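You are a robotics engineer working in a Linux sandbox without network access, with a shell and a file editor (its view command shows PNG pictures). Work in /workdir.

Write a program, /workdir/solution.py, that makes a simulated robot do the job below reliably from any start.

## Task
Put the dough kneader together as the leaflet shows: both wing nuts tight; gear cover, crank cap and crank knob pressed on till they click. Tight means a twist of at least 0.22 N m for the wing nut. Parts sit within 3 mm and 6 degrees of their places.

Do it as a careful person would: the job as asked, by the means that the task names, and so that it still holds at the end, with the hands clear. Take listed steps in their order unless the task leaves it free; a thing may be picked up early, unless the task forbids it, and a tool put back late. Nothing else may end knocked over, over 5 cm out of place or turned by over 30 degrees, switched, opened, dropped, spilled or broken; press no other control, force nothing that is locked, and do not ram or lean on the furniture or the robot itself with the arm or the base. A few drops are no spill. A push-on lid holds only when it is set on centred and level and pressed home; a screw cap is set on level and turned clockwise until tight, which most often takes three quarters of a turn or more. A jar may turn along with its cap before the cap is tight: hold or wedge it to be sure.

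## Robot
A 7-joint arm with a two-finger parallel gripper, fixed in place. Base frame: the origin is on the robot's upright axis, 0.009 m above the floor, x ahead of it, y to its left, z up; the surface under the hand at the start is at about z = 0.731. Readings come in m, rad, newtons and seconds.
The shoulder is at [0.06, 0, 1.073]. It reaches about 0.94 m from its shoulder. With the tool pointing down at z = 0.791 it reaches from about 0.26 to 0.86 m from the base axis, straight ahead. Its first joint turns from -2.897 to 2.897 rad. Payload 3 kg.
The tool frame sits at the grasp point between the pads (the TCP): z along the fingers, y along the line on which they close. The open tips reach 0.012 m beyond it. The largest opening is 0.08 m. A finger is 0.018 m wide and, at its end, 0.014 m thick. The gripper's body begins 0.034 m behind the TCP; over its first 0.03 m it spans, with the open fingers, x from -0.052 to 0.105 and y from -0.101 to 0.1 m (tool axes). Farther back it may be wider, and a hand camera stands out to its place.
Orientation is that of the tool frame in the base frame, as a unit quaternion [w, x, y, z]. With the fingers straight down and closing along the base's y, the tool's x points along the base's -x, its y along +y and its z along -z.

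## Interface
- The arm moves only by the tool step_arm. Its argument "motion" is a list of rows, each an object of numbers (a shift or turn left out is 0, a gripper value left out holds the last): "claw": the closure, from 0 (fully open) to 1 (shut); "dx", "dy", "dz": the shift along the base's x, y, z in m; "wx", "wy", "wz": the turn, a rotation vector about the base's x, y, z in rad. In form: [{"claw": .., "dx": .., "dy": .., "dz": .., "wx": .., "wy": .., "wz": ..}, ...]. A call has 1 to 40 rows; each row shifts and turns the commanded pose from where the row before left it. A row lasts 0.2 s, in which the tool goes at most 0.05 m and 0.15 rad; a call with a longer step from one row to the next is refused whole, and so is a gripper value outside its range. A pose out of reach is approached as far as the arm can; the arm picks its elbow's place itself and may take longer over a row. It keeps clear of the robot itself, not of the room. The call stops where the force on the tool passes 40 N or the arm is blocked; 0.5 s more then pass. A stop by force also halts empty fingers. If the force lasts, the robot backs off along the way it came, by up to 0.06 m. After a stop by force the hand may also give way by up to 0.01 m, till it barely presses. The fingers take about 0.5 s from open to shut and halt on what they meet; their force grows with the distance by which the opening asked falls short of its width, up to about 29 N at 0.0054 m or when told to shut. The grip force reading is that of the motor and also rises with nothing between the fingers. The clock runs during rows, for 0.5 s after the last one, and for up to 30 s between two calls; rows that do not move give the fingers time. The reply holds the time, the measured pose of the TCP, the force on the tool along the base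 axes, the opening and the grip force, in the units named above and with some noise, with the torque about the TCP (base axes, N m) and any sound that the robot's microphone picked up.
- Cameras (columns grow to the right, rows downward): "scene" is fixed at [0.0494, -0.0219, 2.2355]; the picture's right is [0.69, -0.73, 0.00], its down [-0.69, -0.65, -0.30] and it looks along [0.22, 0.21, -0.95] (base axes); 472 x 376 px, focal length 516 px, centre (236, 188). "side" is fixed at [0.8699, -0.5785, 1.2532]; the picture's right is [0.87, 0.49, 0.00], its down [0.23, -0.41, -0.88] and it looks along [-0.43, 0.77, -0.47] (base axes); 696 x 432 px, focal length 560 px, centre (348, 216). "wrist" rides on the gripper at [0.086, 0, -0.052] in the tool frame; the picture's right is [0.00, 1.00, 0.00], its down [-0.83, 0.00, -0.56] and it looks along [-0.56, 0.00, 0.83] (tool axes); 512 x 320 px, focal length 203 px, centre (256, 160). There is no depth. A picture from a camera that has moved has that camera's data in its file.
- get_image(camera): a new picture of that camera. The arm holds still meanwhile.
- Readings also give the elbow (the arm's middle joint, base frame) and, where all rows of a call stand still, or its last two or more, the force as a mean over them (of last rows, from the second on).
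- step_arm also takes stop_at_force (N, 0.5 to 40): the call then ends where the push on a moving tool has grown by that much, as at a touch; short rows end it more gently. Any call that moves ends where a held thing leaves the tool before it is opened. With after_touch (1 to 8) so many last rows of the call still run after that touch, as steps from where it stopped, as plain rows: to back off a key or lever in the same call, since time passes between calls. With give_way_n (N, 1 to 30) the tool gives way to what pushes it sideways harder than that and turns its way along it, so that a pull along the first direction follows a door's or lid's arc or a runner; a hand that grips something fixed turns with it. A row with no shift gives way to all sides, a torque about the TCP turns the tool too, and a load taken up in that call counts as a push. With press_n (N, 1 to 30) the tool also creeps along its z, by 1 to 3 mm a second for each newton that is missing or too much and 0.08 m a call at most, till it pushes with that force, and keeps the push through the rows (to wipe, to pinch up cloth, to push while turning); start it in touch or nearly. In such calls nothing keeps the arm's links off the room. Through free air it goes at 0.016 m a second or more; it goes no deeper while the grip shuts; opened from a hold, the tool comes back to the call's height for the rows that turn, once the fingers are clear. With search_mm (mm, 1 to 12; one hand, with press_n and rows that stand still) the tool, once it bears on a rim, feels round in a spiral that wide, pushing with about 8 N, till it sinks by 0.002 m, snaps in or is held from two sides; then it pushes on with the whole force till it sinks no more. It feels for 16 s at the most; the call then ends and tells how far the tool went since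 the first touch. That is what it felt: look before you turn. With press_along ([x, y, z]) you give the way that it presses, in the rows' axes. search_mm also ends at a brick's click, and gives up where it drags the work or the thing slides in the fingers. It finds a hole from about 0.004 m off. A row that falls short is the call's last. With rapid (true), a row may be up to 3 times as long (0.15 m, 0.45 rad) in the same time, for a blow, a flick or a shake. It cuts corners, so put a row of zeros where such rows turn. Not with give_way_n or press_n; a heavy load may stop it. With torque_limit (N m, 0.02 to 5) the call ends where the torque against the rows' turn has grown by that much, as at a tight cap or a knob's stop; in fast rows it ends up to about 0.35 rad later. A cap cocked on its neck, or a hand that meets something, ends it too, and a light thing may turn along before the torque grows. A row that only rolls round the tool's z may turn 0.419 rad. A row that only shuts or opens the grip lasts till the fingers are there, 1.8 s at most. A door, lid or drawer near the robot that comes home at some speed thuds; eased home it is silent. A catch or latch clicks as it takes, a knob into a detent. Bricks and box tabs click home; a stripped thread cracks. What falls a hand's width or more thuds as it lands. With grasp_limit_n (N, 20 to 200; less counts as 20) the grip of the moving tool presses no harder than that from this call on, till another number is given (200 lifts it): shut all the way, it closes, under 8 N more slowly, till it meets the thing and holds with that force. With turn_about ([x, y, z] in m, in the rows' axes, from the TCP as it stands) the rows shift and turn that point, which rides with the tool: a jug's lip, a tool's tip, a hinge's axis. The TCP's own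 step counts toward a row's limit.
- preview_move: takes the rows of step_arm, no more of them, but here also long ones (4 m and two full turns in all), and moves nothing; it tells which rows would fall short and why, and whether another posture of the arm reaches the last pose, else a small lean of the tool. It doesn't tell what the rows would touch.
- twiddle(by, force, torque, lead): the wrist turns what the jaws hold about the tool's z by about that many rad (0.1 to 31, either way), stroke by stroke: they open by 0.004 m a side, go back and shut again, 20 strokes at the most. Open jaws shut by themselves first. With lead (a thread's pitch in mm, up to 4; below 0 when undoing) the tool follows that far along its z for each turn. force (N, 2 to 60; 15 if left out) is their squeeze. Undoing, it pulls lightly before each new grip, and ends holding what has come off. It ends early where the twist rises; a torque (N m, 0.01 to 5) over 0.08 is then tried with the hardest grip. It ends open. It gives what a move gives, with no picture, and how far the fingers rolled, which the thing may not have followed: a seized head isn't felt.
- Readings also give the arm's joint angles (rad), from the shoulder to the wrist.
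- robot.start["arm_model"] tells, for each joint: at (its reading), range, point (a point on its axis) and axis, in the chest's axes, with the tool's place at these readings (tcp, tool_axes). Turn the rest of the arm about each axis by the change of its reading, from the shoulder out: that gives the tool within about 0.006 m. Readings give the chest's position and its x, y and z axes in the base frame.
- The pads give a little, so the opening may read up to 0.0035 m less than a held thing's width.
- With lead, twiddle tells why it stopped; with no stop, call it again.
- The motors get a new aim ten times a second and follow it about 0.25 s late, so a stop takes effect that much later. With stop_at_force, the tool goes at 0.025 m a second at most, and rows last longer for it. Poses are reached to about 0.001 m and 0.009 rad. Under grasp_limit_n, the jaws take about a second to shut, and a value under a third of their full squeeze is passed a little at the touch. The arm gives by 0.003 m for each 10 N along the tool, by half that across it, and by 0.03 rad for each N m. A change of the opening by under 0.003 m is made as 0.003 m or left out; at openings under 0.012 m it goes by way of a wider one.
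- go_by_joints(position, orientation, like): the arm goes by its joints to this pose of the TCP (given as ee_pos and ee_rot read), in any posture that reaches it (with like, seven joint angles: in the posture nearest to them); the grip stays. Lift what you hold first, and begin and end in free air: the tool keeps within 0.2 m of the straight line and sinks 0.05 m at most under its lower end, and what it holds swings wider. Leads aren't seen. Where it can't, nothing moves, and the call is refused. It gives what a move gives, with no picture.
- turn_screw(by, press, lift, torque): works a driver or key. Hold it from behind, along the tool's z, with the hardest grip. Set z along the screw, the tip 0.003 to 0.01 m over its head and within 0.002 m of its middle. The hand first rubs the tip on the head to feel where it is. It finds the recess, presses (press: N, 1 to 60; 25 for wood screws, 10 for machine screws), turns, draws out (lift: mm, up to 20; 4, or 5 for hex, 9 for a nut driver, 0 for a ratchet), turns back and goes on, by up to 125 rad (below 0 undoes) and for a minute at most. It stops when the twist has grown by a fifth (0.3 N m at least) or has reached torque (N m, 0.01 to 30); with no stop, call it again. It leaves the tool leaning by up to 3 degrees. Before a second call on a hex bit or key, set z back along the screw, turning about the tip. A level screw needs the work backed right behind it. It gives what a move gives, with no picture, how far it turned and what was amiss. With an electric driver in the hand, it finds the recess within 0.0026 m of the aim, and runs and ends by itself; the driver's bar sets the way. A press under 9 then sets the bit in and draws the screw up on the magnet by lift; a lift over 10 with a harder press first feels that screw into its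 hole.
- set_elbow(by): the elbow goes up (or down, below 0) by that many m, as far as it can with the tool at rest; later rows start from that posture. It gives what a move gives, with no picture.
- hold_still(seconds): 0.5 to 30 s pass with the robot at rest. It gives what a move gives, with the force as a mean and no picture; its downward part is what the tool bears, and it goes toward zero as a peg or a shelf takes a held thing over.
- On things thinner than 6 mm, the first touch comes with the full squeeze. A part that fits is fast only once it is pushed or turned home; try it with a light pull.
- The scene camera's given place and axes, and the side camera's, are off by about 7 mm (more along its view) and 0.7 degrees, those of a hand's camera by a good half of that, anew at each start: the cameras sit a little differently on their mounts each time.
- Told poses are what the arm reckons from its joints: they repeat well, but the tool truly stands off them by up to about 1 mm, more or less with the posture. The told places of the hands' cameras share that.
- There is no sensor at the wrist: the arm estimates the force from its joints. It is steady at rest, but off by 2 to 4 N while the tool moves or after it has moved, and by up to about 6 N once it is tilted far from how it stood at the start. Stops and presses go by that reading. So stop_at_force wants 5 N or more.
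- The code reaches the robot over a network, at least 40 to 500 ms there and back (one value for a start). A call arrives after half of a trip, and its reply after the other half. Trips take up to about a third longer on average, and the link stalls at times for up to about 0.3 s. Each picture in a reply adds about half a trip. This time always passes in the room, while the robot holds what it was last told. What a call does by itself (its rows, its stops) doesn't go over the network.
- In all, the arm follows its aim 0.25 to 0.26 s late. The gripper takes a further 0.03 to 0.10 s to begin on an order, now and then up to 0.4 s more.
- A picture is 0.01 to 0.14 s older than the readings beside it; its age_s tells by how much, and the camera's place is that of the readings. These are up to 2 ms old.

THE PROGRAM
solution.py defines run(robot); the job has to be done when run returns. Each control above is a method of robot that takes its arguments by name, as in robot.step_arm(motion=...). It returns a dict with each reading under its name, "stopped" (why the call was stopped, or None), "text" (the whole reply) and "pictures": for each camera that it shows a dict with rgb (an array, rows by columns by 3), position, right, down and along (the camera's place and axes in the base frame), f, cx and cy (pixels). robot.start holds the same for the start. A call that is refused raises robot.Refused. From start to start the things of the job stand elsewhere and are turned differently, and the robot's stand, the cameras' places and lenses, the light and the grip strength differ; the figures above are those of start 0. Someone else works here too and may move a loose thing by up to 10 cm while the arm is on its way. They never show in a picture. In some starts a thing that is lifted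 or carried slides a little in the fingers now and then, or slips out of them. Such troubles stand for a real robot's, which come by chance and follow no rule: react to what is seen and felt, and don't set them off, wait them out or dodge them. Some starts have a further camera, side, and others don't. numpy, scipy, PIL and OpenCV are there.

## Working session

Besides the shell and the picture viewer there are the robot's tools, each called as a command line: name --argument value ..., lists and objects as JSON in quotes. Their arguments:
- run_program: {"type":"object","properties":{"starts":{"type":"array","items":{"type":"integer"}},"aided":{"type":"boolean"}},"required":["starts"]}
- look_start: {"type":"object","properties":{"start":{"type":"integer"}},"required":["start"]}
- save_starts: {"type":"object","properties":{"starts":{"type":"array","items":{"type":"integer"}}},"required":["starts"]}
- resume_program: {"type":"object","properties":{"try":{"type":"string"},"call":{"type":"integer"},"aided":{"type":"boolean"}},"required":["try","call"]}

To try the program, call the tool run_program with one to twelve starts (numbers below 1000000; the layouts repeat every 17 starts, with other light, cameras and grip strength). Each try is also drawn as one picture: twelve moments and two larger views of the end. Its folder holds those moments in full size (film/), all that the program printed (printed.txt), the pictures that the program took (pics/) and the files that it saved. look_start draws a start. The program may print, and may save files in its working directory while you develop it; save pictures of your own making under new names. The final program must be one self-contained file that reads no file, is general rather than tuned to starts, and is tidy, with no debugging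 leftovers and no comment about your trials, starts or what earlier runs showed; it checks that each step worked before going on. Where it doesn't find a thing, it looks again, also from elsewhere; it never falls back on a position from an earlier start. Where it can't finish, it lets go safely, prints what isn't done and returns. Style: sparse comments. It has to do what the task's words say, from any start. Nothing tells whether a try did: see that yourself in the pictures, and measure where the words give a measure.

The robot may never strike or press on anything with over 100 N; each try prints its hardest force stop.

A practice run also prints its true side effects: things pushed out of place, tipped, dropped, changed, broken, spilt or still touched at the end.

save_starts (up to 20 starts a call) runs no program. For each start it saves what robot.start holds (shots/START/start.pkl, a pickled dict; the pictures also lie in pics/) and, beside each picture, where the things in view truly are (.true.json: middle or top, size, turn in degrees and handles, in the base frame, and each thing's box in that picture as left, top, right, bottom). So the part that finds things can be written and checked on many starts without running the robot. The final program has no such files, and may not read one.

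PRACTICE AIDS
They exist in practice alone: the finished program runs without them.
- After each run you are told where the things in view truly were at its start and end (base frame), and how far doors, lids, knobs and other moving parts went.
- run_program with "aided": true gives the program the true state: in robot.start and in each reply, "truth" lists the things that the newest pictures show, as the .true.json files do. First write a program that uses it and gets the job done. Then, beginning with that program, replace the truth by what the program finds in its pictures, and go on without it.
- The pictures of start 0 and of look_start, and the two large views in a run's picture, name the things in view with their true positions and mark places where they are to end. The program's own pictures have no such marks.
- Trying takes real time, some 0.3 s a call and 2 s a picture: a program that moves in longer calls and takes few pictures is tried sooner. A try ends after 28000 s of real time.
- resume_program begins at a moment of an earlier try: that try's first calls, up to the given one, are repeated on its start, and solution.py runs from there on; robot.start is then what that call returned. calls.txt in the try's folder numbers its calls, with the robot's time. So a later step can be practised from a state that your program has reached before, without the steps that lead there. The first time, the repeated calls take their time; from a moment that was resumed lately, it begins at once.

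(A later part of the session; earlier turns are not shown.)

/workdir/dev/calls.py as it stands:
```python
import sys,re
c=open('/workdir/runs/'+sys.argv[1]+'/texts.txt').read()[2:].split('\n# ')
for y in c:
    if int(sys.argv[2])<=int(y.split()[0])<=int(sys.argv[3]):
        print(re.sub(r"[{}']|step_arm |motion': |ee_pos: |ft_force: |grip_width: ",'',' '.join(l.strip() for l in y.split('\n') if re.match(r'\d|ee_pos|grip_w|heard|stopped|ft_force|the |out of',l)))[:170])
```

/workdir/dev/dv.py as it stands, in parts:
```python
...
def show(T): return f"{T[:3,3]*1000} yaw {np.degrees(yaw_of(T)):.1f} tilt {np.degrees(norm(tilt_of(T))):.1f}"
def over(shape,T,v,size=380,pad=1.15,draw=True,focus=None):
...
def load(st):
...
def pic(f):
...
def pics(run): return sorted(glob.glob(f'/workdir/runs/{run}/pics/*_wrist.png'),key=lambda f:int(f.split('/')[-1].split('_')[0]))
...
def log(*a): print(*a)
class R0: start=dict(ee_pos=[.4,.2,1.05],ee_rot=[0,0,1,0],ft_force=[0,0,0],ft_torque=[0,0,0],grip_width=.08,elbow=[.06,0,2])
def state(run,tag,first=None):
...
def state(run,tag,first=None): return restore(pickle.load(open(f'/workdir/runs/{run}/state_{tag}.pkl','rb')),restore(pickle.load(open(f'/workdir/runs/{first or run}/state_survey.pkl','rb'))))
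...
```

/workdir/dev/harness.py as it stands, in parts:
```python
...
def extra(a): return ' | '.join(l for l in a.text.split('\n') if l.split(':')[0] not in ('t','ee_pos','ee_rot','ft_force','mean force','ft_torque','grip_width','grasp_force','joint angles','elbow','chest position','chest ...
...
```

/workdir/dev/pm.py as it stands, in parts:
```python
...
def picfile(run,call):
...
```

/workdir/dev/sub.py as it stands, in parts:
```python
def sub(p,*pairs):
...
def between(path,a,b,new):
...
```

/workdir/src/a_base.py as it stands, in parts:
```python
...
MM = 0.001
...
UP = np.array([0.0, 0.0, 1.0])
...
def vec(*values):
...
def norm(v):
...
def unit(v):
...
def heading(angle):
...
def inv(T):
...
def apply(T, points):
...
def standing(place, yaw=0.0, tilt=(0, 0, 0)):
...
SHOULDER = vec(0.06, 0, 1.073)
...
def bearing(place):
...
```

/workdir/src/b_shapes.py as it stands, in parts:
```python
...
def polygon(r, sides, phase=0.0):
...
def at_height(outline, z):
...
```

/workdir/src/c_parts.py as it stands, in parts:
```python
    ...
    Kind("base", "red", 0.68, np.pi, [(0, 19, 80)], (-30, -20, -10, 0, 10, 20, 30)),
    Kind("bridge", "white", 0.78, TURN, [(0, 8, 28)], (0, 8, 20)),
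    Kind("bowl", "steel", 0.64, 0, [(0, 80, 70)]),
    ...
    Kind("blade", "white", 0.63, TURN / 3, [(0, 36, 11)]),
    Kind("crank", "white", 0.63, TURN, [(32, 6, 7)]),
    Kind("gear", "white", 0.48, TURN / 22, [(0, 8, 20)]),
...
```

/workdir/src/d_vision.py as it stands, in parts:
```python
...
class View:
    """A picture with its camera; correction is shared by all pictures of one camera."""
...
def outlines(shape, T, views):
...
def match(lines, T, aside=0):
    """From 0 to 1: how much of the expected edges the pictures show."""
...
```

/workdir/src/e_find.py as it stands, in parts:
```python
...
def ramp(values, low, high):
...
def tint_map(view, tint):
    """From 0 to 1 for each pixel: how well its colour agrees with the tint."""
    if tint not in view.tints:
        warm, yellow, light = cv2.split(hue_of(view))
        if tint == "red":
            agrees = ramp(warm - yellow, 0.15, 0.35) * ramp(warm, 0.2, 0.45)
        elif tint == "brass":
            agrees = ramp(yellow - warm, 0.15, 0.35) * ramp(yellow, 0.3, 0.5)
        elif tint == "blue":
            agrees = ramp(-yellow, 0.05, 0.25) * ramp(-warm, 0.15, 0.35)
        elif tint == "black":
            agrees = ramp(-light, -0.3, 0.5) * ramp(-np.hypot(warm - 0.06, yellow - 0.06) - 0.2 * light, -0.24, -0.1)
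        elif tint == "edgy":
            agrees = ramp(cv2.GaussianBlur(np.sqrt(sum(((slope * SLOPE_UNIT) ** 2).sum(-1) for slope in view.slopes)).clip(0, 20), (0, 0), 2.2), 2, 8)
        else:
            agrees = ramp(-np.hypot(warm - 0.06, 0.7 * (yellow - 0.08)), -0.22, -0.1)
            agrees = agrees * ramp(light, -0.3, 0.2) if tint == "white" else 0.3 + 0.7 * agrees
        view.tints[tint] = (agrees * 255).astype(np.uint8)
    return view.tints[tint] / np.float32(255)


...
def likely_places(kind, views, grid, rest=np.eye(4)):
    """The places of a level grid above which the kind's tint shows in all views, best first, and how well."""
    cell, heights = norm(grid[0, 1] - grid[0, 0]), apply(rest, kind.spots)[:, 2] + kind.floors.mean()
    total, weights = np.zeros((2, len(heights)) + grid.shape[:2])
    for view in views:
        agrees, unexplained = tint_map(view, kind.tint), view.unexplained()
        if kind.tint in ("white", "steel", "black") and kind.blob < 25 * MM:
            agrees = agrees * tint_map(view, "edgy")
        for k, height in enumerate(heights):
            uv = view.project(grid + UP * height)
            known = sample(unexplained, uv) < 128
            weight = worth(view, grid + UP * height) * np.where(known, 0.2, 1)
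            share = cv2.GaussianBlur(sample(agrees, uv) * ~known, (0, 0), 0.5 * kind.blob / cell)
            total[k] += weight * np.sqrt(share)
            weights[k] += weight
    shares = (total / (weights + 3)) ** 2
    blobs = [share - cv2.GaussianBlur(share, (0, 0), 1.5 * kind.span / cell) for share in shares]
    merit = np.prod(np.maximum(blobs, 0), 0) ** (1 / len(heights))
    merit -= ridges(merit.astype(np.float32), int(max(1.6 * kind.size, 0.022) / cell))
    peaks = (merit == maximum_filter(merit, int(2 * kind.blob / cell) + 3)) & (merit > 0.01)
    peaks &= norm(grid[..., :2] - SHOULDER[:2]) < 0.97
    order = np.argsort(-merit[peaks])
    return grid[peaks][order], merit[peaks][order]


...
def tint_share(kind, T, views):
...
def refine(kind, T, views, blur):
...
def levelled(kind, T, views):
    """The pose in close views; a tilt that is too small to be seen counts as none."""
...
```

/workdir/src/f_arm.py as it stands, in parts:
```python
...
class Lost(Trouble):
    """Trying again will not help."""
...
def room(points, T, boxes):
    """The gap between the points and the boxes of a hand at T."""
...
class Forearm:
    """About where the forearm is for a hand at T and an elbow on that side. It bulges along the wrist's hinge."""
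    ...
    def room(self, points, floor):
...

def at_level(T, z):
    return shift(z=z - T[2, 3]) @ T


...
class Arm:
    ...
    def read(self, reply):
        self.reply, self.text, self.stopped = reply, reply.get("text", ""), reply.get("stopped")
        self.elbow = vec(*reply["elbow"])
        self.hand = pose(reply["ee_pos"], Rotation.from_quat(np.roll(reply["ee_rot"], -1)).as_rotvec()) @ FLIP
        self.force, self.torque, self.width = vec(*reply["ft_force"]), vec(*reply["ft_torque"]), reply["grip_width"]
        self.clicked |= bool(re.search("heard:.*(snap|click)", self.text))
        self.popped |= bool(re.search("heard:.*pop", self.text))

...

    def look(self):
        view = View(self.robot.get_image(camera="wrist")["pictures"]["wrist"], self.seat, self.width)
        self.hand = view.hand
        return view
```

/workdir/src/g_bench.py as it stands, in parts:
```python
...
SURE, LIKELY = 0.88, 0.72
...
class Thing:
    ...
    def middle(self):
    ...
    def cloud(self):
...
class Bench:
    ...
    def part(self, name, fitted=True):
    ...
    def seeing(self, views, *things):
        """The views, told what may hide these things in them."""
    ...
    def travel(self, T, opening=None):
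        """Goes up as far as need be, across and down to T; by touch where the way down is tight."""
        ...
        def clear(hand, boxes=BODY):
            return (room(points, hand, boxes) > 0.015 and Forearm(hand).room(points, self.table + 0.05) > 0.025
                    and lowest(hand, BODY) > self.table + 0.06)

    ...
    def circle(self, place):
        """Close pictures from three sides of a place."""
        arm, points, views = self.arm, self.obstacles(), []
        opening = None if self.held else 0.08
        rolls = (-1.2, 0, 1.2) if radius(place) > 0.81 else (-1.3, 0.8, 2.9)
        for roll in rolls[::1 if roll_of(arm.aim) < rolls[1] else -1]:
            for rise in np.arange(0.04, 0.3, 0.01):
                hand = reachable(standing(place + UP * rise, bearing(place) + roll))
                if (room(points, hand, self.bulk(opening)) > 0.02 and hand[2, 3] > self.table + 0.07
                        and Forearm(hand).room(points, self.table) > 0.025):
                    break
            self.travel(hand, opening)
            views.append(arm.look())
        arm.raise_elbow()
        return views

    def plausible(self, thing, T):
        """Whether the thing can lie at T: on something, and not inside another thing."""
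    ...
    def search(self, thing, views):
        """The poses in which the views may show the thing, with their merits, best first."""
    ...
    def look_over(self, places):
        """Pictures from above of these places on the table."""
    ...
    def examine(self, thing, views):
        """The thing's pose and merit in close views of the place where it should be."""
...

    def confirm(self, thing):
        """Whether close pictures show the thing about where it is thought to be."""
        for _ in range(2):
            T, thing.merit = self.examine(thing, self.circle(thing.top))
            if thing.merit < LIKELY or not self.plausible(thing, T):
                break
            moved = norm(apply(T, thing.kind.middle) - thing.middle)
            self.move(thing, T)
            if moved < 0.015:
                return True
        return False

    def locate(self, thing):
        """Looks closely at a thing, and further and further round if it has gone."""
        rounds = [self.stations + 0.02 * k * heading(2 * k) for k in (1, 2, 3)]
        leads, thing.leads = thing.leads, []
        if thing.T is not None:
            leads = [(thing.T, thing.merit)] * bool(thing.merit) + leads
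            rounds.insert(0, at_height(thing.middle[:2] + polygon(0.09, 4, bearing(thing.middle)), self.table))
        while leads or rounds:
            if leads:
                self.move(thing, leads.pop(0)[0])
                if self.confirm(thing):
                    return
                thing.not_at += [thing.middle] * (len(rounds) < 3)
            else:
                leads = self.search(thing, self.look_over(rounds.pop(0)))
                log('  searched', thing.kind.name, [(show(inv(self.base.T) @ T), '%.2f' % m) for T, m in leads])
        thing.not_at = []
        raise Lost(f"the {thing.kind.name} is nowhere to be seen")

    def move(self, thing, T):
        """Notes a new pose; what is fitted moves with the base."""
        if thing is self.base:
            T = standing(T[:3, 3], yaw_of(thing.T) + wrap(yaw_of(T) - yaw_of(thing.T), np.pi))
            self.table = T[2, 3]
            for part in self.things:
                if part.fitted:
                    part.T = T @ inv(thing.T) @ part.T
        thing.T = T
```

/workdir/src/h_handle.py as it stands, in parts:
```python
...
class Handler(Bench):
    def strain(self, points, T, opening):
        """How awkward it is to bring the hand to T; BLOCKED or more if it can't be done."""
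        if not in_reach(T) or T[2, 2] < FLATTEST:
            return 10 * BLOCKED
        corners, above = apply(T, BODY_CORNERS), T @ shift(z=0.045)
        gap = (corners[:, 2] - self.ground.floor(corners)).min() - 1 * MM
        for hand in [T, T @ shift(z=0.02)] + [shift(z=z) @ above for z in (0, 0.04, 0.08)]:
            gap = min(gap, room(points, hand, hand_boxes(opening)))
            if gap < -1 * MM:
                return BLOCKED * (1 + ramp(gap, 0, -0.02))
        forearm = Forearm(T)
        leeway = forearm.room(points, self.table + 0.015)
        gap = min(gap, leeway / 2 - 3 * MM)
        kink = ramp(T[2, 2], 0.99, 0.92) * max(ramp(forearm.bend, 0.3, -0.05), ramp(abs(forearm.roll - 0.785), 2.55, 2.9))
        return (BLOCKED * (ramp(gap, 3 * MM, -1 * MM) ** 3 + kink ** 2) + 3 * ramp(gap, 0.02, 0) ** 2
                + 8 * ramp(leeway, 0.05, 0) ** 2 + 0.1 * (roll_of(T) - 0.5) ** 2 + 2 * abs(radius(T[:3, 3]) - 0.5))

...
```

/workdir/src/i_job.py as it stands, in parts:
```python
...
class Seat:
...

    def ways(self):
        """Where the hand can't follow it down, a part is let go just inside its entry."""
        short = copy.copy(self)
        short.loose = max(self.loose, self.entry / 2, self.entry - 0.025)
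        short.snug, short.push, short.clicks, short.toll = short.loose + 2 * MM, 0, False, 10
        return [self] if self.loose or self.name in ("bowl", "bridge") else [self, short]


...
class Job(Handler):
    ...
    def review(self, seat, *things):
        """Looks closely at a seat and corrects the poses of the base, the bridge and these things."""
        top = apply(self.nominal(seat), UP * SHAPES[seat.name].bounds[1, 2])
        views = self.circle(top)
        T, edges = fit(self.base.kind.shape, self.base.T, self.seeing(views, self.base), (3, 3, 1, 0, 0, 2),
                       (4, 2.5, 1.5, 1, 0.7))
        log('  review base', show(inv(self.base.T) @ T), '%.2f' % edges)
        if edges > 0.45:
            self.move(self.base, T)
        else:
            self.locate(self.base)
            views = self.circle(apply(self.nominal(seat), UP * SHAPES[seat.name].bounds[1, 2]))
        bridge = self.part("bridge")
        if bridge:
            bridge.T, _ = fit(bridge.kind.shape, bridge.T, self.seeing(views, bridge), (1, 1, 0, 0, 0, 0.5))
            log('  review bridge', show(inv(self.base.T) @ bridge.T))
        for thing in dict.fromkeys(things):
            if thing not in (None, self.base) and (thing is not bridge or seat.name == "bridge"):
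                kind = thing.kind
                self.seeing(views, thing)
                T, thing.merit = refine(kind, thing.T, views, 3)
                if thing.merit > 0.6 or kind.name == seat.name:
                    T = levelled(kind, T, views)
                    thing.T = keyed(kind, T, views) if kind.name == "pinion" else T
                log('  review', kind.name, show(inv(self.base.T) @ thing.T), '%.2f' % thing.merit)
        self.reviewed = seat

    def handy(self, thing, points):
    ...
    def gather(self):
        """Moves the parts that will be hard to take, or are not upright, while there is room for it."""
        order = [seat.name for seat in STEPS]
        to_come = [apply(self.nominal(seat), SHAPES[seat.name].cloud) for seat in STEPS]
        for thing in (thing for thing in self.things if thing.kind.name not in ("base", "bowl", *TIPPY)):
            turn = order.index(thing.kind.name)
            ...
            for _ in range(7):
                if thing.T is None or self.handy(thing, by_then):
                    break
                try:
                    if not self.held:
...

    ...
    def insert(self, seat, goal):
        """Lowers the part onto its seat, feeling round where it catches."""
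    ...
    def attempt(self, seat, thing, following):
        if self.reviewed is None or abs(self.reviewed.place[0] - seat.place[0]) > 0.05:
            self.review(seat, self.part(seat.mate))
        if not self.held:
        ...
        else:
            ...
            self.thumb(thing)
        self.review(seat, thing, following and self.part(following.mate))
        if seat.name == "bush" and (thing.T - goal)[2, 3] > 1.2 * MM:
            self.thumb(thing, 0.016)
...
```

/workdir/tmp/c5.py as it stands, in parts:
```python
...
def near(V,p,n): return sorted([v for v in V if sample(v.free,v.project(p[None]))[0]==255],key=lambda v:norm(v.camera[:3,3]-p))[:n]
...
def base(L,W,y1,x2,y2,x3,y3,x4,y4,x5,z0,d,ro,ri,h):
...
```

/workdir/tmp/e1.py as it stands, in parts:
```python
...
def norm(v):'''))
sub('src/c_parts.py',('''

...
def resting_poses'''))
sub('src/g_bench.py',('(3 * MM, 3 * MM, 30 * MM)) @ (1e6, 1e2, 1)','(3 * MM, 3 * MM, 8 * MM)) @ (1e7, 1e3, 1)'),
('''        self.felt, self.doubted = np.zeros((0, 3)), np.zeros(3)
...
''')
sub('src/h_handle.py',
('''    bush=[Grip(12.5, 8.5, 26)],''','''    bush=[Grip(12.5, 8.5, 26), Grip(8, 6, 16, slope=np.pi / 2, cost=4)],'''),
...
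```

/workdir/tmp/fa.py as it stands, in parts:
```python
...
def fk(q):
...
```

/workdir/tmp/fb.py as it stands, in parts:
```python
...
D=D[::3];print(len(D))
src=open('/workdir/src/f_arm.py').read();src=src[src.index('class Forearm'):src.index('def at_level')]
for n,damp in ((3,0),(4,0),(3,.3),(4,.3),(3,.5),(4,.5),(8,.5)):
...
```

```bash
cd /workdir && awk '/STEP 16 /,0' runs/030_start62/log.txt | cut -c1-230 | grep -v 'review b' | tail -n +15 | head -24; tail -150 runs/030_start62/calls.txt | grep -n get_image | head -0; grep -E '== state (15|14)' runs/030_start62/log.txt; python3 dev/calls.py 030_start62 1085 1125 | cut -c1-110
```

```text
  searched crank [('[ -4.03 191.57   1.41] yaw 59.6 tilt [ 0. -0.]', '1.06')]
  closeup crank [-0.4  -0.19 -1.29] yaw -0.4 tilt [0. 0.] 0.69
  rescan crank [ -4.07 191.13   0.12] yaw 59.2 tilt [ 0. -0.] 0.69 [0.69 0.69 0.31 0.28 0.43 0.4 ]
  searched crank [('[ -3.97 191.03   2.51] yaw 59.2 tilt [ 0. -0.]', '1.03')]
  closeup crank [-0.11 -0.01 -2.33] yaw -0.1 tilt [ 0. -0.] 0.69
  rescan crank [ -4.02 190.93   0.17] yaw 59.1 tilt [ 0. -0.] 0.69 [0.69 0.69 0.31 0.36 0.45 0.41]
  searched crank [('[ -3.95 191.03   2.51] yaw 59.0 tilt [ 0. -0.]', '1.01')]
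  closeup crank [-0.09  0.2  -2.47] yaw -0.1 tilt [ 0. -0.] 0.69
  rescan crank [ -4.17 191.05   0.04] yaw 59.0 tilt [ 0. -0.] 0.69 [0.69 0.69 0.32 0.29 0.44 0.4 ]
  searched crank [('[ -4.07 191.41   1.58] yaw 59.4 tilt [0. 0.]', '1.06')]
  closeup crank [-0.35 -0.32 -1.67] yaw -0.3 tilt [ 0. -0.] 0.70
  rescan crank [ -3.98 190.95  -0.1 ] yaw 59.1 tilt [ 0. -0.] 0.70 [0.7  0.7  0.34 0.29 0.44 0.4 ]
TROUBLE the crank is nowhere to be seen out of reach, approached as far as the arm can: row 1
FAILED
 the crank is nowhere to be seen

== state 14 call 1077 pic 332 t 2348.4 cpu 247 MB 265 08:50:09
== state 15 call 1113 pic 346 t 2425.0 cpu 251 MB 265 08:51:16
1085 get_image camera: wrist
1086 14, rapid: True [0.469, -0.0287, 0.8744] [0.7, -0.3, -1.1] 0.08
1087 get_image camera: wrist
1088 15, rapid: True [0.4688, -0.0283, 0.8751] [1.1, -1.7, 0.9] 0.08
1089 get_image camera: wrist
1090 16, rapid: True [0.4685, -0.0276, 0.8618] [-0.4, -1.1, 0.4] 0.0321
1091 get_image camera: wrist
1092 9, stop_at_force: 12 [0.4684, -0.0282, 0.8376] [-0.1, -0.5, 1.7] 0.0321
1093 1 [0.4684, -0.0282, 0.8376] [0.1, -0.6, 1.8] 0.0168
1094 9 [0.4685, -0.0278, 0.892] [0.4, -0.7, -0.6] 0.0168
1095 get_image camera: wrist
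1096 22, rapid: False [0.4092, -0.254, 0.9871] [0.7, -0.9, 0.6] 0.0168
1097 get_image camera: wrist
1098 9, stop_at_force: 12 [0.4091, -0.2542, 0.9645] [0.0, -2.3, 0.0] 0.0168
1099 4, stop_at_force: 12 [0.4096, -0.2548, 0.9648] [0.2, -1.9, -0.2] 0.0168
1100 get_image camera: wrist
1101 4, stop_at_force: 12 [0.4083, -0.2537, 0.9646] [0.4, -1.6, 1.0] 0.0168
1102 4, stop_at_force: 12 [0.409, -0.2542, 0.9652] [1.5, -2.0, -0.3] 0.0168
1103 25, stop_at_force: 7 [0.409, -0.2542, 0.8973] [-0.2, 0.6, 1.2] 0.0168 stopped in row 25: the force on the
1104 get_image camera: wrist
1105 6, press_n: 8, press_along: [0, 0, -1] [0.4092, -0.2544, 0.8973] [-1.8, 2.0, 7.7] 0.0168
1106 3 [0.4091, -0.2543, 0.8962] [-0.1, 1.1, 0.8] 0.0269
1107 5 [0.4096, -0.2543, 0.9242] [0.9, -0.2, -0.5] 0.0269
1108 13, rapid: True [0.4086, -0.2548, 0.9441] [1.9, -0.8, 1.0] 0.08
1109 get_image camera: wrist
1110 14, rapid: True [0.4088, -0.2541, 0.9443] [-0.2, -2.6, 0.5] 0.08
1111 get_image camera: wrist
1112 14, rapid: True [0.4095, -0.255, 0.945] [-0.8, -1.6, 1.5] 0.08
1113 get_image camera: wrist
1114 10, rapid: True [0.3525, -0.3239, 0.9829] [1.4, 0.2, 0.7] 0.08
1115 get_image camera: wrist
1116 14, rapid: True [0.3526, -0.324, 0.9829] [0.3, -1.5, 0.7] 0.08
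1117 get_image camera: wrist
1118 15, rapid: True [0.3533, -0.324, 0.9828] [1.3, -0.9, 0.0] 0.08
1119 get_image camera: wrist
1120 2 [0.3534, -0.324, 0.9861] [0.7, -0.8, -0.5] 0.08
1121 15, rapid: True [-0.056, -0.6722, 1.014] [0.3, -0.7, 1.4] 0.08
1122 set_elbow by: 0.3 [-0.0561, -0.6721, 1.0139] [1.3, -1.9, 0.4] 0.08 out of reach, approached as far as the
1123 get_image camera: wrist
1124 5, rapid: True [0.0387, -0.6598, 0.9995] [0.6, -0.4, 1.8] 0.08
1125 get_image camera: wrist
```

```bash
cd /workdir && cat > tmp/v4.py <<'E'
exec(open('/workdir/dev/dv.py').read())
run='030_start62';b=state(run,15);V=[View(pic(f),b.arm.seat,0.08) for f in pics(run)[-3:]]
t=b.part('crank',False);T=b.base.T@standing(vec(-4,191,0)*MM,np.radians(59.1));b.seeing(V,t)
T,m=refine(t.kind,T,V,4);L=outlines(t.kind.shape,T,V);print(m,match(L,T),np.median([match(L,T,a) for a in polygon(24,6)]),tint_share(t.kind,T,V))
ims=[over(t.kind.shape,T,v,size=400,pad=1.3,draw=False) for v in V]
run='030_start53';b=state(run,9);n=pickle.load(open(f'runs/{run}/state_9.pkl','rb'))['n']
V=[View(pic(picfile(run,n-k)),b.arm.seat,0.08) for k in (4,2,0)];t=b.part('shaft')
ims+=[over(t.kind.shape,t.T,v,size=400,pad=1.6,focus=t.kind.shape.cloud[t.kind.shape.cloud[:,2]>.095]) for v in V]
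cv2.imwrite('tmp/a.png',np.vstack([np.hstack(ims[:3]),np.hstack(ims[3:])]))
E
python3 tmp/v4.py; cat runs/029_*/log.txt runs/030_*/log.txt | grep closeup | awk '{print $2,$NF}' | sort -k1,1 -k2,2n | awk '{a[$1]=a[$1]" "$2} END{for(k in a)print k,substr(a[k],1,50)}'
```

```text
0.6999471350308438 0.6490031224629018 0.19500784980580355 0.2558879811544192
rod  0.87 0.91 0.94 0.95 0.98 0.98 0.99 0.99 0.99 1.00
pinion  0.08 0.13 0.15 0.40 0.40 0.55 0.86 0.90 0.92 0.92
cap  0.99 0.99 1.00 1.00 1.01 1.01 1.01 1.02 1.02 1.03
washer  0.13 1.05 1.08 1.08 1.08 1.09 1.09 1.09 1.09 1.09
shaft  0.87 0.95 0.95 0.95 0.97 0.97 0.97 0.97 0.98 0.98
nut  0.02 0.03 0.05 0.06 0.07 0.26 0.30 0.36 0.45 0.47
base  0.96 0.96 1.00 1.00 1.01 1.01 1.02 1.02 1.02 1.02
gear  0.05 1.14 1.14 1.15 1.15 1.15 1.16 1.17 1.19 1.19
bush  0.02 0.96 0.96 0.98 0.98 0.98 0.98 0.99 0.99 1.00
blade  0.90 0.96 0.96 0.98 0.98 0.99 0.99 0.99 0.99 1.00
knob  0.07 0.93 0.98 0.99 1.00 1.00 1.00 1.03 1.04 1.04
crank  0.01 0.05 0.11 0.69 0.69 0.69 0.70 0.76 0.80 0.82
bridge  0.69 0.96 0.98 0.98 0.98 0.99 0.99 1.00 1.00 1.00
dripper  0.98 1.01 1.01 1.02 1.02 1.02 1.02 1.02 1.03 1.03
bowl  0.73 0.82 0.82 0.84 0.86 0.86 0.89 0.89 0.89 0.89
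cover  0.34 0.47 0.97 1.00 1.00 1.02 1.03 1.03 1.03 1.03
sleeve  0.04 0.06 0.81 0.85 0.88 0.94 1.07 1.08 1.08 1.08
```

View /workdir/tmp/a.png

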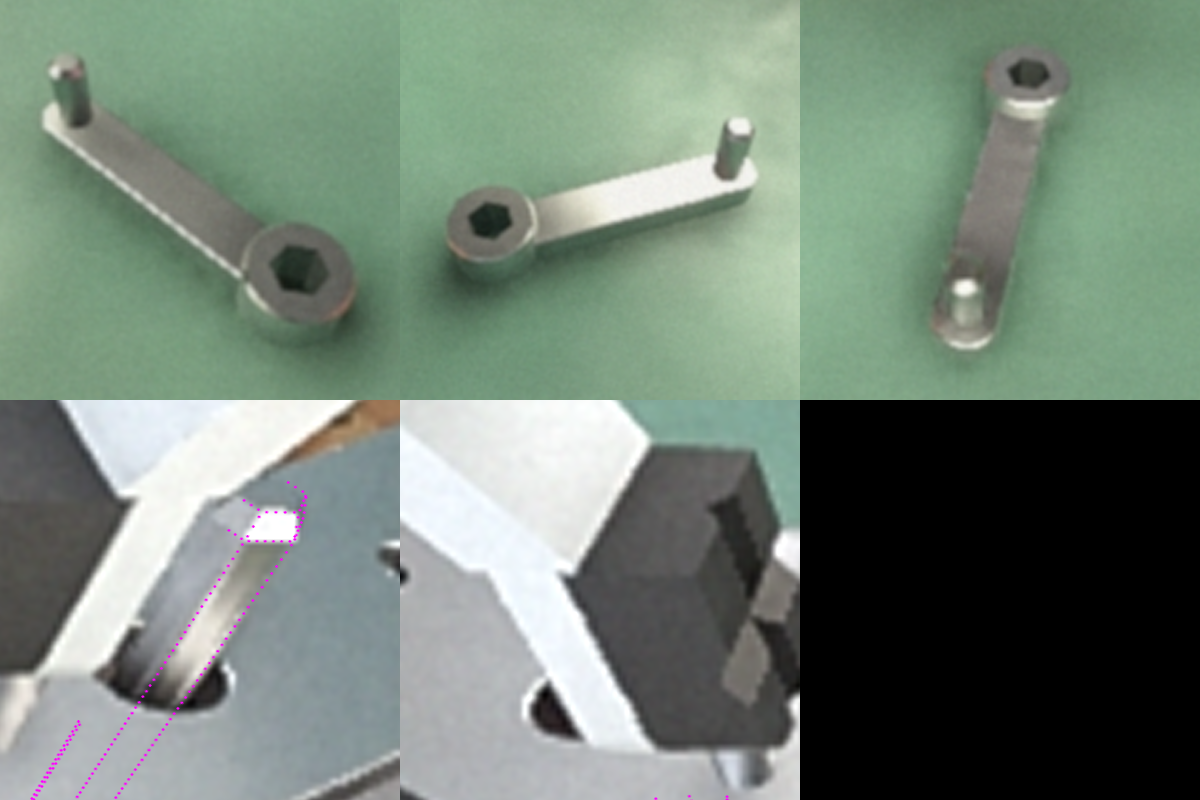

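```bash
cd /workdir && awk '/STEP 18 /,/STEP 19/' runs/030_start51/log.txt | cut -c1-200 | grep -v -E 'review|track' | head -12;  python3 dev/calls.py 030_start51 1007 1012 | cut -c1-150; grep -A12 -E '^# (1009|1010|1011) ' runs/030_start51/texts.txt | grep -E '^#|joint angles|elbow|ee_'; grep -E '^cap|grasp cap' runs/030_start51/log.txt | head -3; echo; python3 dev/calls.py 030_start58 76 82 | cut -c1-420;  python3 dev/calls.py 030_start58 417 420 | cut -c1-320; grep -A12 -E '^# (78|79|418) ' runs/030_start58/texts.txt | grep -E '^#|joint angles|elbow|ee_'
```

```text
STEP 18 cap None
  closeup cap [ 0.89 -0.2   0.43] yaw -2.0 tilt [0. 0.] 1.05
  grasp cap 5.7 [ -0.81  -0.   -14.23] yaw 14.0 tilt [0. 8.] cost 2.4 roll -0.60 lean 8 w 18 True
   forearm 10
   forearm -2
TROUBLE the forearm has no room out of reach, approached as far as the arm can: row 1 | the forearm leant on something, up to 29 N
  closeup cap [-0.14  0.2  -0.14] yaw 3.7 tilt [0. 0.] 1.05
  grasp cap 6.7 [  0.81   0.   -14.23] yaw -161.7 tilt [ 0. -8.] cost 2.4 roll 2.53 lean 8 w 18 True
  in place cap [-0.1  -0.   -0.04] yaw 0.0 tilt [0. 0.] 1.11
  closed 8.2 0.0166 [-1.1  0.3  1.4] [-0.33  0.16  0.02] yaw -0.1 tilt [-0.   0.2]
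  in place bridge [-0.   -0.03  0.06] yaw 0.2 tilt [0. 0.] 1.13
  settled [ 0.22 -0.1  10.02] yaw 0.3 tilt [-0.2 -0.1] [0. 0. 0.]
1007 16, rapid: True [0.5849, 0.0803, 0.8026] [-0.4, 1.2, 2.8] 0.0798
1008 get_image camera: wrist
1009 set_elbow by: 0.3 [0.5851, 0.0803, 0.8027] [-1.6, 1.6, -0.2] 0.0798 out of reach, approached as far as the arm can: row 1
1010 24, rapid: True [0.5854, 0.0822, 0.7853] [-1.8, 0.9, 2.6] 0.0319 the forearm leant on something, up to 28 N
1011 set_elbow by: 0.3 [0.5824, 0.0821, 0.7812] [-1.5, -0.3, -0.9] 0.0319 out of reach, approached as far as the arm can: row 1 the forearm leant on s
1012 19, rapid: True [0.4459, 0.2642, 0.9671] [-1.6, 1.9, 1.6] 0.08
# 1009 set_elbow {'by': 0.3} 
ee_pos: [0.5851, 0.0803, 0.8027]
ee_rot: [0.001, 0.999, -0.046, -0.001]
joint angles: [-0.023, 0.443, 0.157, 2.272, -0.162, 0.436, -2.782]
elbow: [0.269, 0.0079, 1.3241]
# 1010 step_arm {'motion': 24, 'rapid': True} 
ee_pos: [0.5854, 0.0822, 0.7853]
ee_rot: [0.07, 0.223, 0.972, -0.013]
joint angles: [0.609, 0.52, -0.372, 2.321, 0.391, 0.236, 0.367]
elbow: [0.2611, 0.1029, 1.309]
# 1011 set_elbow {'by': 0.3} 
ee_pos: [0.5824, 0.0821, 0.7812]
ee_rot: [0.067, 0.221, 0.973, -0.017]
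joint angles: [0.445, 0.496, -0.244, 2.339, 0.122, 0.215, 0.565]
elbow: [0.2679, 0.077, 1.3129]
cap [262.65 -31.07   8.35] yaw 35.5 tilt [0. 0.] 1.02
  grasp cap 0.7 [ -0.81   0.   -14.23] yaw 14.1 tilt [0. 8.] cost 2.4 roll -0.57 lean 8 w 18 True
  grasp cap 5.7 [ -0.81  -0.   -14.23] yaw 14.0 tilt [0. 8.] cost 2.4 roll -0.60 lean 8 w 18 True

76 get_image camera: wrist
77 18, rapid: True [-0.1452, 0.5952, 0.9201] [1.1, -0.1, 1.4] 0.0796 out of reach, approached as far as the arm can: row 4 (row 4: the arm would meet the robots body; sho
78 get_image camera: wrist
79 24, rapid: True [-0.1455, 0.5951, 0.9203] [0.8, 0.7, 0.7] 0.0796 out of reach, approached as far as the arm can: row 5 (row 5: the arm would meet the robots body; shor
80 18, rapid: True [0.2068, 0.4293, 0.8896] [-0.5, -1.0, 1.3] 0.0796
81 get_image camera: wrist
82 14, rapid: True [0.2062, 0.4292, 0.8893] [0.1, -0.3, 1.9] 0.0796
417 6, press_n: 5, press_along: [0, 0, -1] [0.0891, 0.4537, 0.8948] [-0.4, 0.9, 3.3] 0.015
418 23, press_n: 5 [0.0894, 0.454, 0.8938] [0.3, 1.0, 1.8] 0.015 stopped in row 19: the arm was blocked (arm near the robots body); the commanded pose is now the measured
419 2 [0.0894, 0.454, 0.8938] [0.3, 1.1, 2.0] 0.05
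420 9, rapid: True [0.0895, 0.4541, 0.8942] [0.1, 0.0, 0.6] 0.05
# 78 get_image {'camera': 'wrist'} 
# 79 step_arm {'motion': 24, 'rapid': True} 
ee_pos: [-0.1455, 0.5951, 0.9203]
ee_rot: [0.002, 0.864, 0.504, -0.002]
joint angles: [-0.995, -0.435, 2.878, 1.894, 0.152, 0.836, -2.393]
elbow: [-0.0341, 0.184, 1.326]
# 418 step_arm {'motion': 23, 'press_n': 5} 
ee_pos: [0.0894, 0.454, 0.8938]
ee_rot: [-0.005, -0.287, 0.958, 0.003]
joint angles: [-0.138, -0.482, 1.703, 2.499, 0.778, 0.735, 0.368]
elbow: [-0.0831, 0.1021, 1.3481]
```

```bash
cd /workdir && cat > tmp/fc.py <<'E'
__name__='x';exec(open('/workdir/tmp/fa.py').read())
SW=[]
for f in sorted(glob.glob('/workdir/runs/02[5-9]_*/texts.txt')+glob.glob('/workdir/runs/03*/texts.txt')):
    D=[]
    for m in re.finditer(r'# (\d+) .*\n.*\nee_pos: (\[.*?\])\nee_rot: (\[.*?\])\n(?:.*\n){3,6}?joint angles: (\[.*?\])\nelbow: (\[.*?\])',open(f).read()):
        n,p,r,q,e=map(eval,m.groups());D.append((n,*q))
        if p[2]<0.83 and '/03' in f:
            w=fk(q)[0][5][0];out=unit(w-SHOULDER);l=unit(np.cross(UP,out));SW.append(np.arctan2((e-SHOULDER)@l,(e-SHOULDER)@np.cross(out,l)))
    D=np.array(D)
    if len(D) and abs(D[:,3]).max()>1.5: k=abs(D[:,3])>1.5;print(f.split('/')[-2],abs(D[:,3]).max(),k.sum(),(abs(D[:,3])>2.2).sum(),D[k,0].astype(int)[:14],open(f).read().count("robot's body"))
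print(np.percentile(SW,(0,1,5,25,50,75,95,99,100)))
E
python3 tmp/fc.py; grep -A12 -E '^# (6[5-9]|7[0-7]|8[02]) (step|set)' runs/030_start58/texts.txt | grep -E 'joint angles|ee_pos' | paste - -
```

```text
025_start15 1.569 2 0 [ 78 199] 0
025_start16 1.58 1 0 [165] 0
026_start24 2.857 156 125 [19 20 22 23 25 26 28 30 31 33 34 36 37 39] 6
029_start48 1.508 1 0 [756] 0
029_start50 1.606 3 0 [187 189 191] 0
030_start58 2.878 239 71 [23 24 26 27 29 30 32 34 35 37 38 40 41 43] 9
030_start62 2.532 28 4 [150 152 154 155 157 159 161 162 164 165 166 167 168 169] 0
030_start66 2.618 98 30 [ 99 101 103 105 107 109 111 112 114 115 116 118 120 122] 0
[-0.98 -0.57 -0.31 -0.1  -0.    0.09  0.4   0.83  1.01]
ee_pos: [0.6786, 0.208, 0.7841]	joint angles: [-1.991, -1.094, 2.176, 1.719, 1.101, 0.953, -0.625]
ee_pos: [0.6787, 0.208, 0.7539]	joint angles: [-2.03, -1.131, 2.232, 1.691, 1.117, 0.909, -0.63]
ee_pos: [0.6787, 0.208, 0.7539]	joint angles: [-2.03, -1.131, 2.232, 1.691, 1.117, 0.909, -0.63]
ee_pos: [0.6784, 0.208, 0.7809]	joint angles: [-2.002, -1.087, 2.194, 1.717, 1.089, 0.939, -0.621]
ee_pos: [0.2067, 0.429, 0.8905]	joint angles: [-0.428, -0.419, 1.735, 2.512, 0.686, 0.681, 0.815]
ee_pos: [0.207, 0.4288, 0.8903]	joint angles: [-0.728, -0.122, 1.997, 2.552, 0.204, 0.548, -0.941]
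ee_pos: [0.2066, 0.429, 0.8899]	joint angles: [-0.915, -0.089, 2.175, 2.555, 0.138, 0.539, -3.0]
ee_pos: [-0.1435, 0.5948, 0.9193]	joint angles: [-0.972, -0.436, 2.85, 1.899, 0.166, 0.833, -3.005]
ee_pos: [-0.1452, 0.5952, 0.9201]	joint angles: [-0.97, -0.436, 2.852, 1.897, 0.168, 0.831, -2.71]
ee_pos: [0.2068, 0.4293, 0.8896]	joint angles: [-0.937, -0.091, 2.197, 2.552, 0.138, 0.545, -2.995]
ee_pos: [0.2062, 0.4292, 0.8893]	joint angles: [-0.595, -0.185, 1.878, 2.546, 0.335, 0.564, -1.038]
```

```bash
cd /workdir && cat > tmp/ed.py <<'E'
import sys;sys.path.insert(0,'/workdir/dev')
from sub import *
sub('src/f_arm.py',
('''def at_level(T, z):''','''def leeway(points, T, floor):
    """The forearm's room, to whichever side the arm lets its elbow hang."""
    left = heading(bearing(T[:3, 3]) + np.pi / 2)
    return min(Forearm(T, SHOULDER + UP + side * left).room(points, floor) for side in (-0.5, 0, 0.5))


def at_level(T, z):'''),
('''        self.elbow = vec(*reply["elbow"])
''','''        self.elbow, self.joints = vec(*reply["elbow"]), reply["joint angles"]
'''),
('''    def look(self):''','''    def untwist(self):
        """Turns the upper arm back to the middle of its range; the hand has to be in free air."""
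        like = [float(bearing(self.hand[:3, 3])), 0, 0, *self.joints[3:]]
        with contextlib.suppress(self.robot.Refused):
            self.read(self.robot.go_by_joints(position=self.reply["ee_pos"], orientation=self.reply["ee_rot"], like=like))
            self.aim = self.hand

    def look(self):'''))
sub('src/g_bench.py',
('''Forearm(hand).room(points, self.table + 0.05) > 0.025''','''leeway(points, hand, self.table + 0.04) > 0.015'''),
('''Forearm(hand).room(points, self.table) > 0.025''','''leeway(points, hand, self.table) > 0.02'''),
('''        opening = None if self.held else 0.08
''','''        if abs(arm.joints[2]) > 1.6 and not self.held:
            way = bearing(self.base.middle)
            self.travel(at_level(standing(SHOULDER + 0.54 * heading(way), way), self.table + 0.32))
            log('  untwist', arm.joints)
            arm.untwist()
            log('  untwisted', arm.joints, extra(arm))
        opening = None if self.held else 0.08
'''))
between('src/g_bench.py','    def confirm(self, thing):','    def move(self, thing, T):','''    def confirm(self, thing):
        """How well close pictures show the thing about where it is thought to be."""
        for _ in range(2):
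            T, merit = self.examine(thing, self.circle(thing.top))
            if merit < 0.55 or not self.plausible(thing, T):
                break
            moved = norm(apply(T, thing.kind.middle) - thing.middle)
            self.move(thing, T)
            if moved < 0.015:
                return merit
        return 0

    def locate(self, thing):
        """Looks closely at a thing, and further and further round if it has gone.
        A faint sighting counts for more the longer no better one turns up."""
        rounds = [self.stations + 0.02 * k * heading(2 * k) for k in (1, 2, 3)]
        leads, thing.leads, best = thing.leads, [], (None, 0)
        if thing.T is not None:
            leads = [(thing.T, thing.merit)] * bool(thing.merit) + leads
            rounds.insert(0, at_height(thing.middle[:2] + polygon(0.09, 4, bearing(thing.middle)), self.table))
        for searches, places in enumerate([None] + rounds):
            if searches:
                leads = self.search(thing, self.look_over(places))
                log('  searched', thing.kind.name, [(show(inv(self.base.T) @ T), '%.2f' % m) for T, m in leads])
            for T, _ in leads:
                self.move(thing, T)
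                merit = self.confirm(thing)
                best = max(best, (thing.T, merit), key=second)
                if merit > LIKELY:
                    break
                thing.not_at += [thing.middle] * (searches > 1)
            if best[1] > LIKELY - 0.04 * searches:
                thing.merit = best[1]
                return self.move(thing, best[0])
        thing.not_at = []
        raise Lost(f"the {thing.kind.name} is nowhere to be seen")

''')
sub('src/h_handle.py',
('''        leeway = forearm.room(points, self.table + 0.015)
        gap = min(gap, leeway / 2 - 3 * MM)
''','''        gap = min(gap, forearm.room(points, self.table + 0.015) / 2 - 3 * MM)
'''),
('''8 * ramp(leeway, 0.05, 0) ** 2''','''12 * ramp(leeway(points, T, self.table), 0.02, -0.01) ** 2'''))
sub('src/i_job.py',
('''                if thing.merit > 0.6 or kind.name == seat.name:
                    T = levelled(kind, T, views)
''','''                T = levelled(kind, T, views)
                if kind.name == seat.name or thing.merit > 0.6 and norm((T - thing.T)[:3, 3]) < 3 * MM:
'''),
('''        self.review(seat, thing, following and self.part(following.mate))
''','''        self.review(seat, thing, self.part(following.mate) if seat.near(following) else None)
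'''),
('''        if self.reviewed is None or abs(self.reviewed.place[0] - seat.place[0]) > 0.05:
''','''        if not seat.near(self.reviewed):
'''),
('''    def ways(self):''','''    def near(self, other):
        return other is not None and abs(other.place[0] - self.place[0]) < 0.05

    def ways(self):'''),
('''                if thing.T is None or self.handy(thing, by_then):''','''                if thing.T is None or not thing.fallen and self.handy(thing, by_then):'''))
sub('src/e_find.py',
('''            agrees = agrees * ramp(light, -0.3, 0.2) if tint == "white" else 0.3 + 0.7 * agrees
''','''            darkest = -0.3 if tint == "white" else -1
            agrees = 0.3 + 0.7 * agrees if tint == "steel" else agrees * ramp(light, darkest, 0.2)
'''),('("white", "steel", "black")','("white", "silver", "steel", "black")'))
sub('src/c_parts.py',('"bridge", "white"','"bridge", "silver"'),('"crank", "white"','"crank", "silver"'))
sub('dev/dv.py',("elbow=[.06,0,2])","elbow=[.06,0,2],**{'joint angles':[0]*7})"))
E
python3 tmp/ed.py; cat > tmp/v5.py <<'E'
exec(open('/workdir/dev/dv.py').read())
for run in sys.argv[1:]:
    run=run.split('/')[-1];b=state(run,'survey');V=[View(pic(f),b.arm.seat,0.08) for f in pics(run)[1:19]];out=[]
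    true=[t.T for t in b.things]
    for n in ('bridge','crank'):
        t=b.part(n,False);k=b.things.index(t)
        for i,o in enumerate(b.things): o.T=true[i] if i<k else None
        for tint in ('white','silver'):
            t.kind.tint=tint;b.seeing(V,t);P=b.places(t,V,np.eye(4));d=[norm((p-apply(true[k],t.kind.middle))[:2]) for p in P]
            rank=next((i for i,x in enumerate(d) if x<(.08 if n=='bridge' else .03)),-1)
            out.append(f'{n} {tint} rank {rank}')
        L=b.search(t,V);out.append(str([('%.2f'%m,int(1000*norm((T-true[k])[:3,3]))) for T,m in L]))
    print(run,*out,flush=True)
E
(python3 tmp/v5.py runs/029_* > tmp/l1 2>&1 & python3 tmp/v5.py runs/030_* > tmp/l2 2>&1; wait); cat tmp/l1 tmp/l2
```

```text
029_start34 bridge white rank 0 bridge silver rank 0 [('0.98', 0)] crank white rank 0 crank silver rank 0 [('1.03', 0)]
029_start36 bridge white rank 2 bridge silver rank 2 [('1.04', 0)] crank white rank 4 crank silver rank 4 [('0.95', 0)]
029_start37 bridge white rank 0 bridge silver rank 0 [('1.03', 0)] crank white rank 1 crank silver rank 1 [('1.01', 0)]
029_start39 bridge white rank 2 bridge silver rank 1 [('1.04', 0)] crank white rank 0 crank silver rank 0 [('1.05', 0)]
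029_start40 bridge white rank 1 bridge silver rank 1 [('1.02', 0)] crank white rank 0 crank silver rank 0 [('1.05', 0)]
029_start42 bridge white rank 0 bridge silver rank 0 [('1.00', 0)] crank white rank 1 crank silver rank 0 [('0.99', 0)]
029_start43 bridge white rank -1 bridge silver rank -1 [('1.04', 0)] crank white rank 0 crank silver rank 0 [('1.02', 0)]
029_start44 bridge white rank 0 bridge silver rank 1 [('1.04', 0)] crank white rank 1 crank silver rank 0 [('1.04', 0)]
029_start46 bridge white rank 0 bridge silver rank 0 [('1.04', 0)] crank white rank 1 crank silver rank 0 [('1.03', 0)]
029_start47 bridge white rank 1 bridge silver rank 0 [('0.96', 0)] crank white rank 2 crank silver rank 3 [('0.95', 0), ('0.55', 148), ('0.54', 148)]
029_start48 bridge white rank 0 bridge silver rank 0 [('1.00', 0)] crank white rank 1 crank silver rank 4 [('1.02', 0)]
029_start50 bridge white rank 1 bridge silver rank 1 [('1.03', 0)] crank white rank 1 crank silver rank 2 [('1.07', 0)]
030_start51 bridge white rank 0 bridge silver rank 0 [('1.01', 0)] crank white rank 0 crank silver rank 0 [('1.07', 0)]
030_start52 bridge white rank 0 bridge silver rank 0 [('1.00', 0)] crank white rank 0 crank silver rank 0 [('0.97', 0)]
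030_start53 bridge white rank 1 bridge silver rank 1 [('1.03', 0)] crank white rank 3 crank silver rank 2 [('0.97', 0)]
030_start54 bridge white rank 2 bridge silver rank 2 [('1.03', 0), ('0.72', 65)] crank white rank 3 crank silver rank 4 [('1.06', 0), ('0.55', 347)]
030_start55 bridge white rank 1 bridge silver rank 1 [('1.05', 0)] crank white rank 3 crank silver rank 4 [('1.09', 0), ('0.59', 128), ('0.56', 128)]
030_start57 bridge white rank 0 bridge silver rank 0 [('1.02', 0)] crank white rank 2 crank silver rank 1 [('1.03', 0)]
030_start58 bridge white rank 1 bridge silver rank 0 [('1.04', 0)] crank white rank 3 crank silver rank 3 [('1.04', 0)]
030_start60 bridge white rank 0 bridge silver rank 0 [('1.02', 0)] crank white rank 2 crank silver rank 2 [('0.95', 0)]
030_start62 bridge white rank 0 bridge silver rank 0 [('1.00', 0)] crank white rank 1 crank silver rank 1 [('0.94', 0)]
030_start64 bridge white rank 1 bridge silver rank 0 [('1.00', 0)] crank white rank 3 crank silver rank 1 [('1.00', 0)]
030_start66 bridge white rank 1 bridge silver rank 1 [('1.01', 0)] crank white rank 0 crank silver rank 0 [('1.08', 0)]
030_start67 bridge white rank 1 bridge silver rank 1 [('1.04', 0)] crank white rank 4 crank silver rank 5 [('1.04', 0)]
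```

```bash
cd /workdir && awk '/state survey/,/STEP 1 /' runs/030_start62/log.txt | cut -c1-170 | grep -v -E 'track|grasp (cover|blade|gear|knob|bush|cap|nut|pinion)' | awk '/STEP 0/{f=1} f' | head -44; awk '/SOUND 103/{f=1} f' runs/030_start62/log.txt | head -3 | cut -c1-200
```

```text
STEP 0 bowl None
  review base [-0.42  0.51  0.29] yaw -0.0 tilt [0. 0.] 0.80
  closeup bowl [1.04 0.85 0.8 ] yaw -9.6 tilt [ 0. -0.] 0.86
  rescan bowl [-400.99   94.77    8.84] yaw 124.9 tilt [0. 0.] 0.86 [0.86 0.86 0.17 0.25]
  grasp bowl -1.9 [  0.    65.14 -97.37] yaw 2.6 tilt [-9.7  0. ] cost 0.0 roll 0.08 lean 10 w 4 True
  in place bowl [-0.08 -1.8   0.03] yaw -0.0 tilt [0. 0.] 1.02
  closed 10.0 0.0034 [ 1.6  0.1 -0.4] [-0.04  0.12  0.13] yaw -0.3 tilt [0.  0.3]
  in place base [ 0.71 -0.08 -0.01] yaw 0.2 tilt [0. 0.] 1.07
  settled [-0.11  0.02  7.74] yaw -0.1 tilt [ 0.1 -0. ] [0. 0. 0.]
  lower 0 [-0.1  -0.16  0.13] yaw 0.1 tilt [ 0.2 -0.2] [-1.6 -3.1  3.7] 
  press 8 [0.13 0.02 0.41] yaw 0.4 tilt [ 0.4 -0.4] [-1.2 -3.3  4.2] 
  review base [ 0.62  0.63 -0.98] yaw 0.0 tilt [0. 0.] 0.72
  review bowl [-2.57 -0.99 21.42] yaw 158.8 tilt [ 0. -0.] 0.73
  PLACED bowl [0.84 2.62 1.42] 5.697631307330034e-08 0.733838116393321
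TROUBLE the bowl does not sit right out of reach, approached as far as the arm can: row 1
  review base [ 0.53 -0.1  -0.74] yaw -0.1 tilt [0. 0.] 0.72
  closeup bowl [-0.83  0.27 -0.45] yaw 6.3 tilt [0. 0.] 0.73
  rescan bowl [-2.42 -1.44 21.72] yaw 165.2 tilt [ 0. -0.] 0.73 [0.73 0.72 0.18 0.27]
  grasp bowl -2.1 [  0.    65.14 -97.37] yaw 4.4 tilt [-9.7 -0. ] cost 0.0 roll 1.35 lean 10 w 4 True
  in place bowl [-1.24 -1.73  0.26] yaw 0.0 tilt [ 0. -0.] 1.15
  closed 10.0 0.0032 [ 1.8 -0.3  1.6] [ 0.9  -0.07  0.69] yaw -0.5 tilt [0. 0.]
  in place base [ 0.73 -0.32  0.07] yaw 0.5 tilt [0. 0.] 1.07
  settled [ 0.84 -0.27  8.42] yaw -0.1 tilt [ 0.  -0.4] [0. 0. 0.]
  lower 0 [ 0.37 -0.16  2.38] yaw -0.0 tilt [0.3 0.2] [-1.  -0.3 -2.1] stopped in row 6: the force on the tool 
  rub [ 0.07 -0.03  1.91] yaw 0.1 tilt [ 0.3 -0.1] [-0.3 -1.3  1. ] 
  lower 1 [-0.37  0.49  2.15] yaw 0.2 tilt [ 0.3 -0.1] [-0.1 -0.4 -2.9] stopped in row 4: the force on the tool 
  lower 2 [-0.34 -0.84  2.17] yaw 0.2 tilt [ 0.2 -0.1] [ 0.   1.4 -2.9] stopped in row 4: the force on the tool 
  rub [ 0.49 -0.57  1.79] yaw 0.2 tilt [ 0.5 -0.1] [-1.8  0.8  4.6] 
  lower 3 [0.21 0.61 2.45] yaw 0.1 tilt [ 0.2 -0.2] [ 1.   0.  -0.8] stopped in row 5: the force on the tool 
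  lower 4 [-0.58 -0.79  2.12] yaw 0.2 tilt [ 0.4 -0.4] [ 0.   0.4 -1. ] stopped in row 5: the force on the tool 
  rub [-0.36 -0.41  2.12] yaw 0.3 tilt [ 0.7 -0.4] [ 0.7  0.4 -0.1] 
  lower 5 [ 0.07 -1.05  1.99] yaw 0.6 tilt [ 0.5 -0.3] [ 0.  -0.1 -2.4] stopped in row 4: the force on the tool 
  lower 6 [-0.38  0.13  2.12] yaw 0.3 tilt [ 0.5 -0.5] [ 0.  -2.6 -2.3] stopped in row 5: the force on the tool 
  rub [-0.23  0.84  1.99] yaw 0.3 tilt [ 0.6 -0.5] [ 1.   0.  -0.2] 
  lower 7 [-0.67 -1.35  1.98] yaw 0.3 tilt [ 0.3 -0.4] [ 0.7  2.2 -2.7] stopped in row 4: the force on the tool 
  lower 8 [0.43 0.38 2.27] yaw 0.4 tilt [ 0.3 -0.3] [-1.5  0.7 -3.4] stopped in row 5: the force on the tool 
  rub [1.05 0.48 2.22] yaw 0.3 tilt [ 0.6 -0.6] [-1.  -1.   2.6] 
TROUBLE the bowl does not go in 
  review base [-1.23 -0.62  1.3 ] yaw 0.3 tilt [0. 0.] 0.72
  in place base [ 1.1  -0.53  0.01] yaw 0.2 tilt [0. 0.] 1.02
  settled [ 0.15 -0.45  7.82] yaw -0.0 tilt [-0.  0.] [0. 0. 0.]
  lower 0 [ 0.03 -0.43  1.02] yaw 0.2 tilt [ 0.3 -0.1] [-0.2 -0.1 -1.7] stopped in row 7: the force on the tool 
  press 8 [ 0.34 -1.15  0.62] yaw 0.1 tilt [ 0.6 -0.3] [-1.7 -0.2  5.3] 
  review base [ 1.32  0.31 -1.01] yaw -0.3 tilt [0. 0.] 0.73
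   SOUND 103 heard: thud
TROUBLE the part slipped out of the fingers heard: thud | stopped in row 27: the held thing left the tool; the commanded pose is now the measured one
  grasp crank -2.4 [  0.   -0.  -14.5] yaw -180.0 tilt [0. 0.] cost 0.0 roll 0.66 lean 0 w 22 True
```

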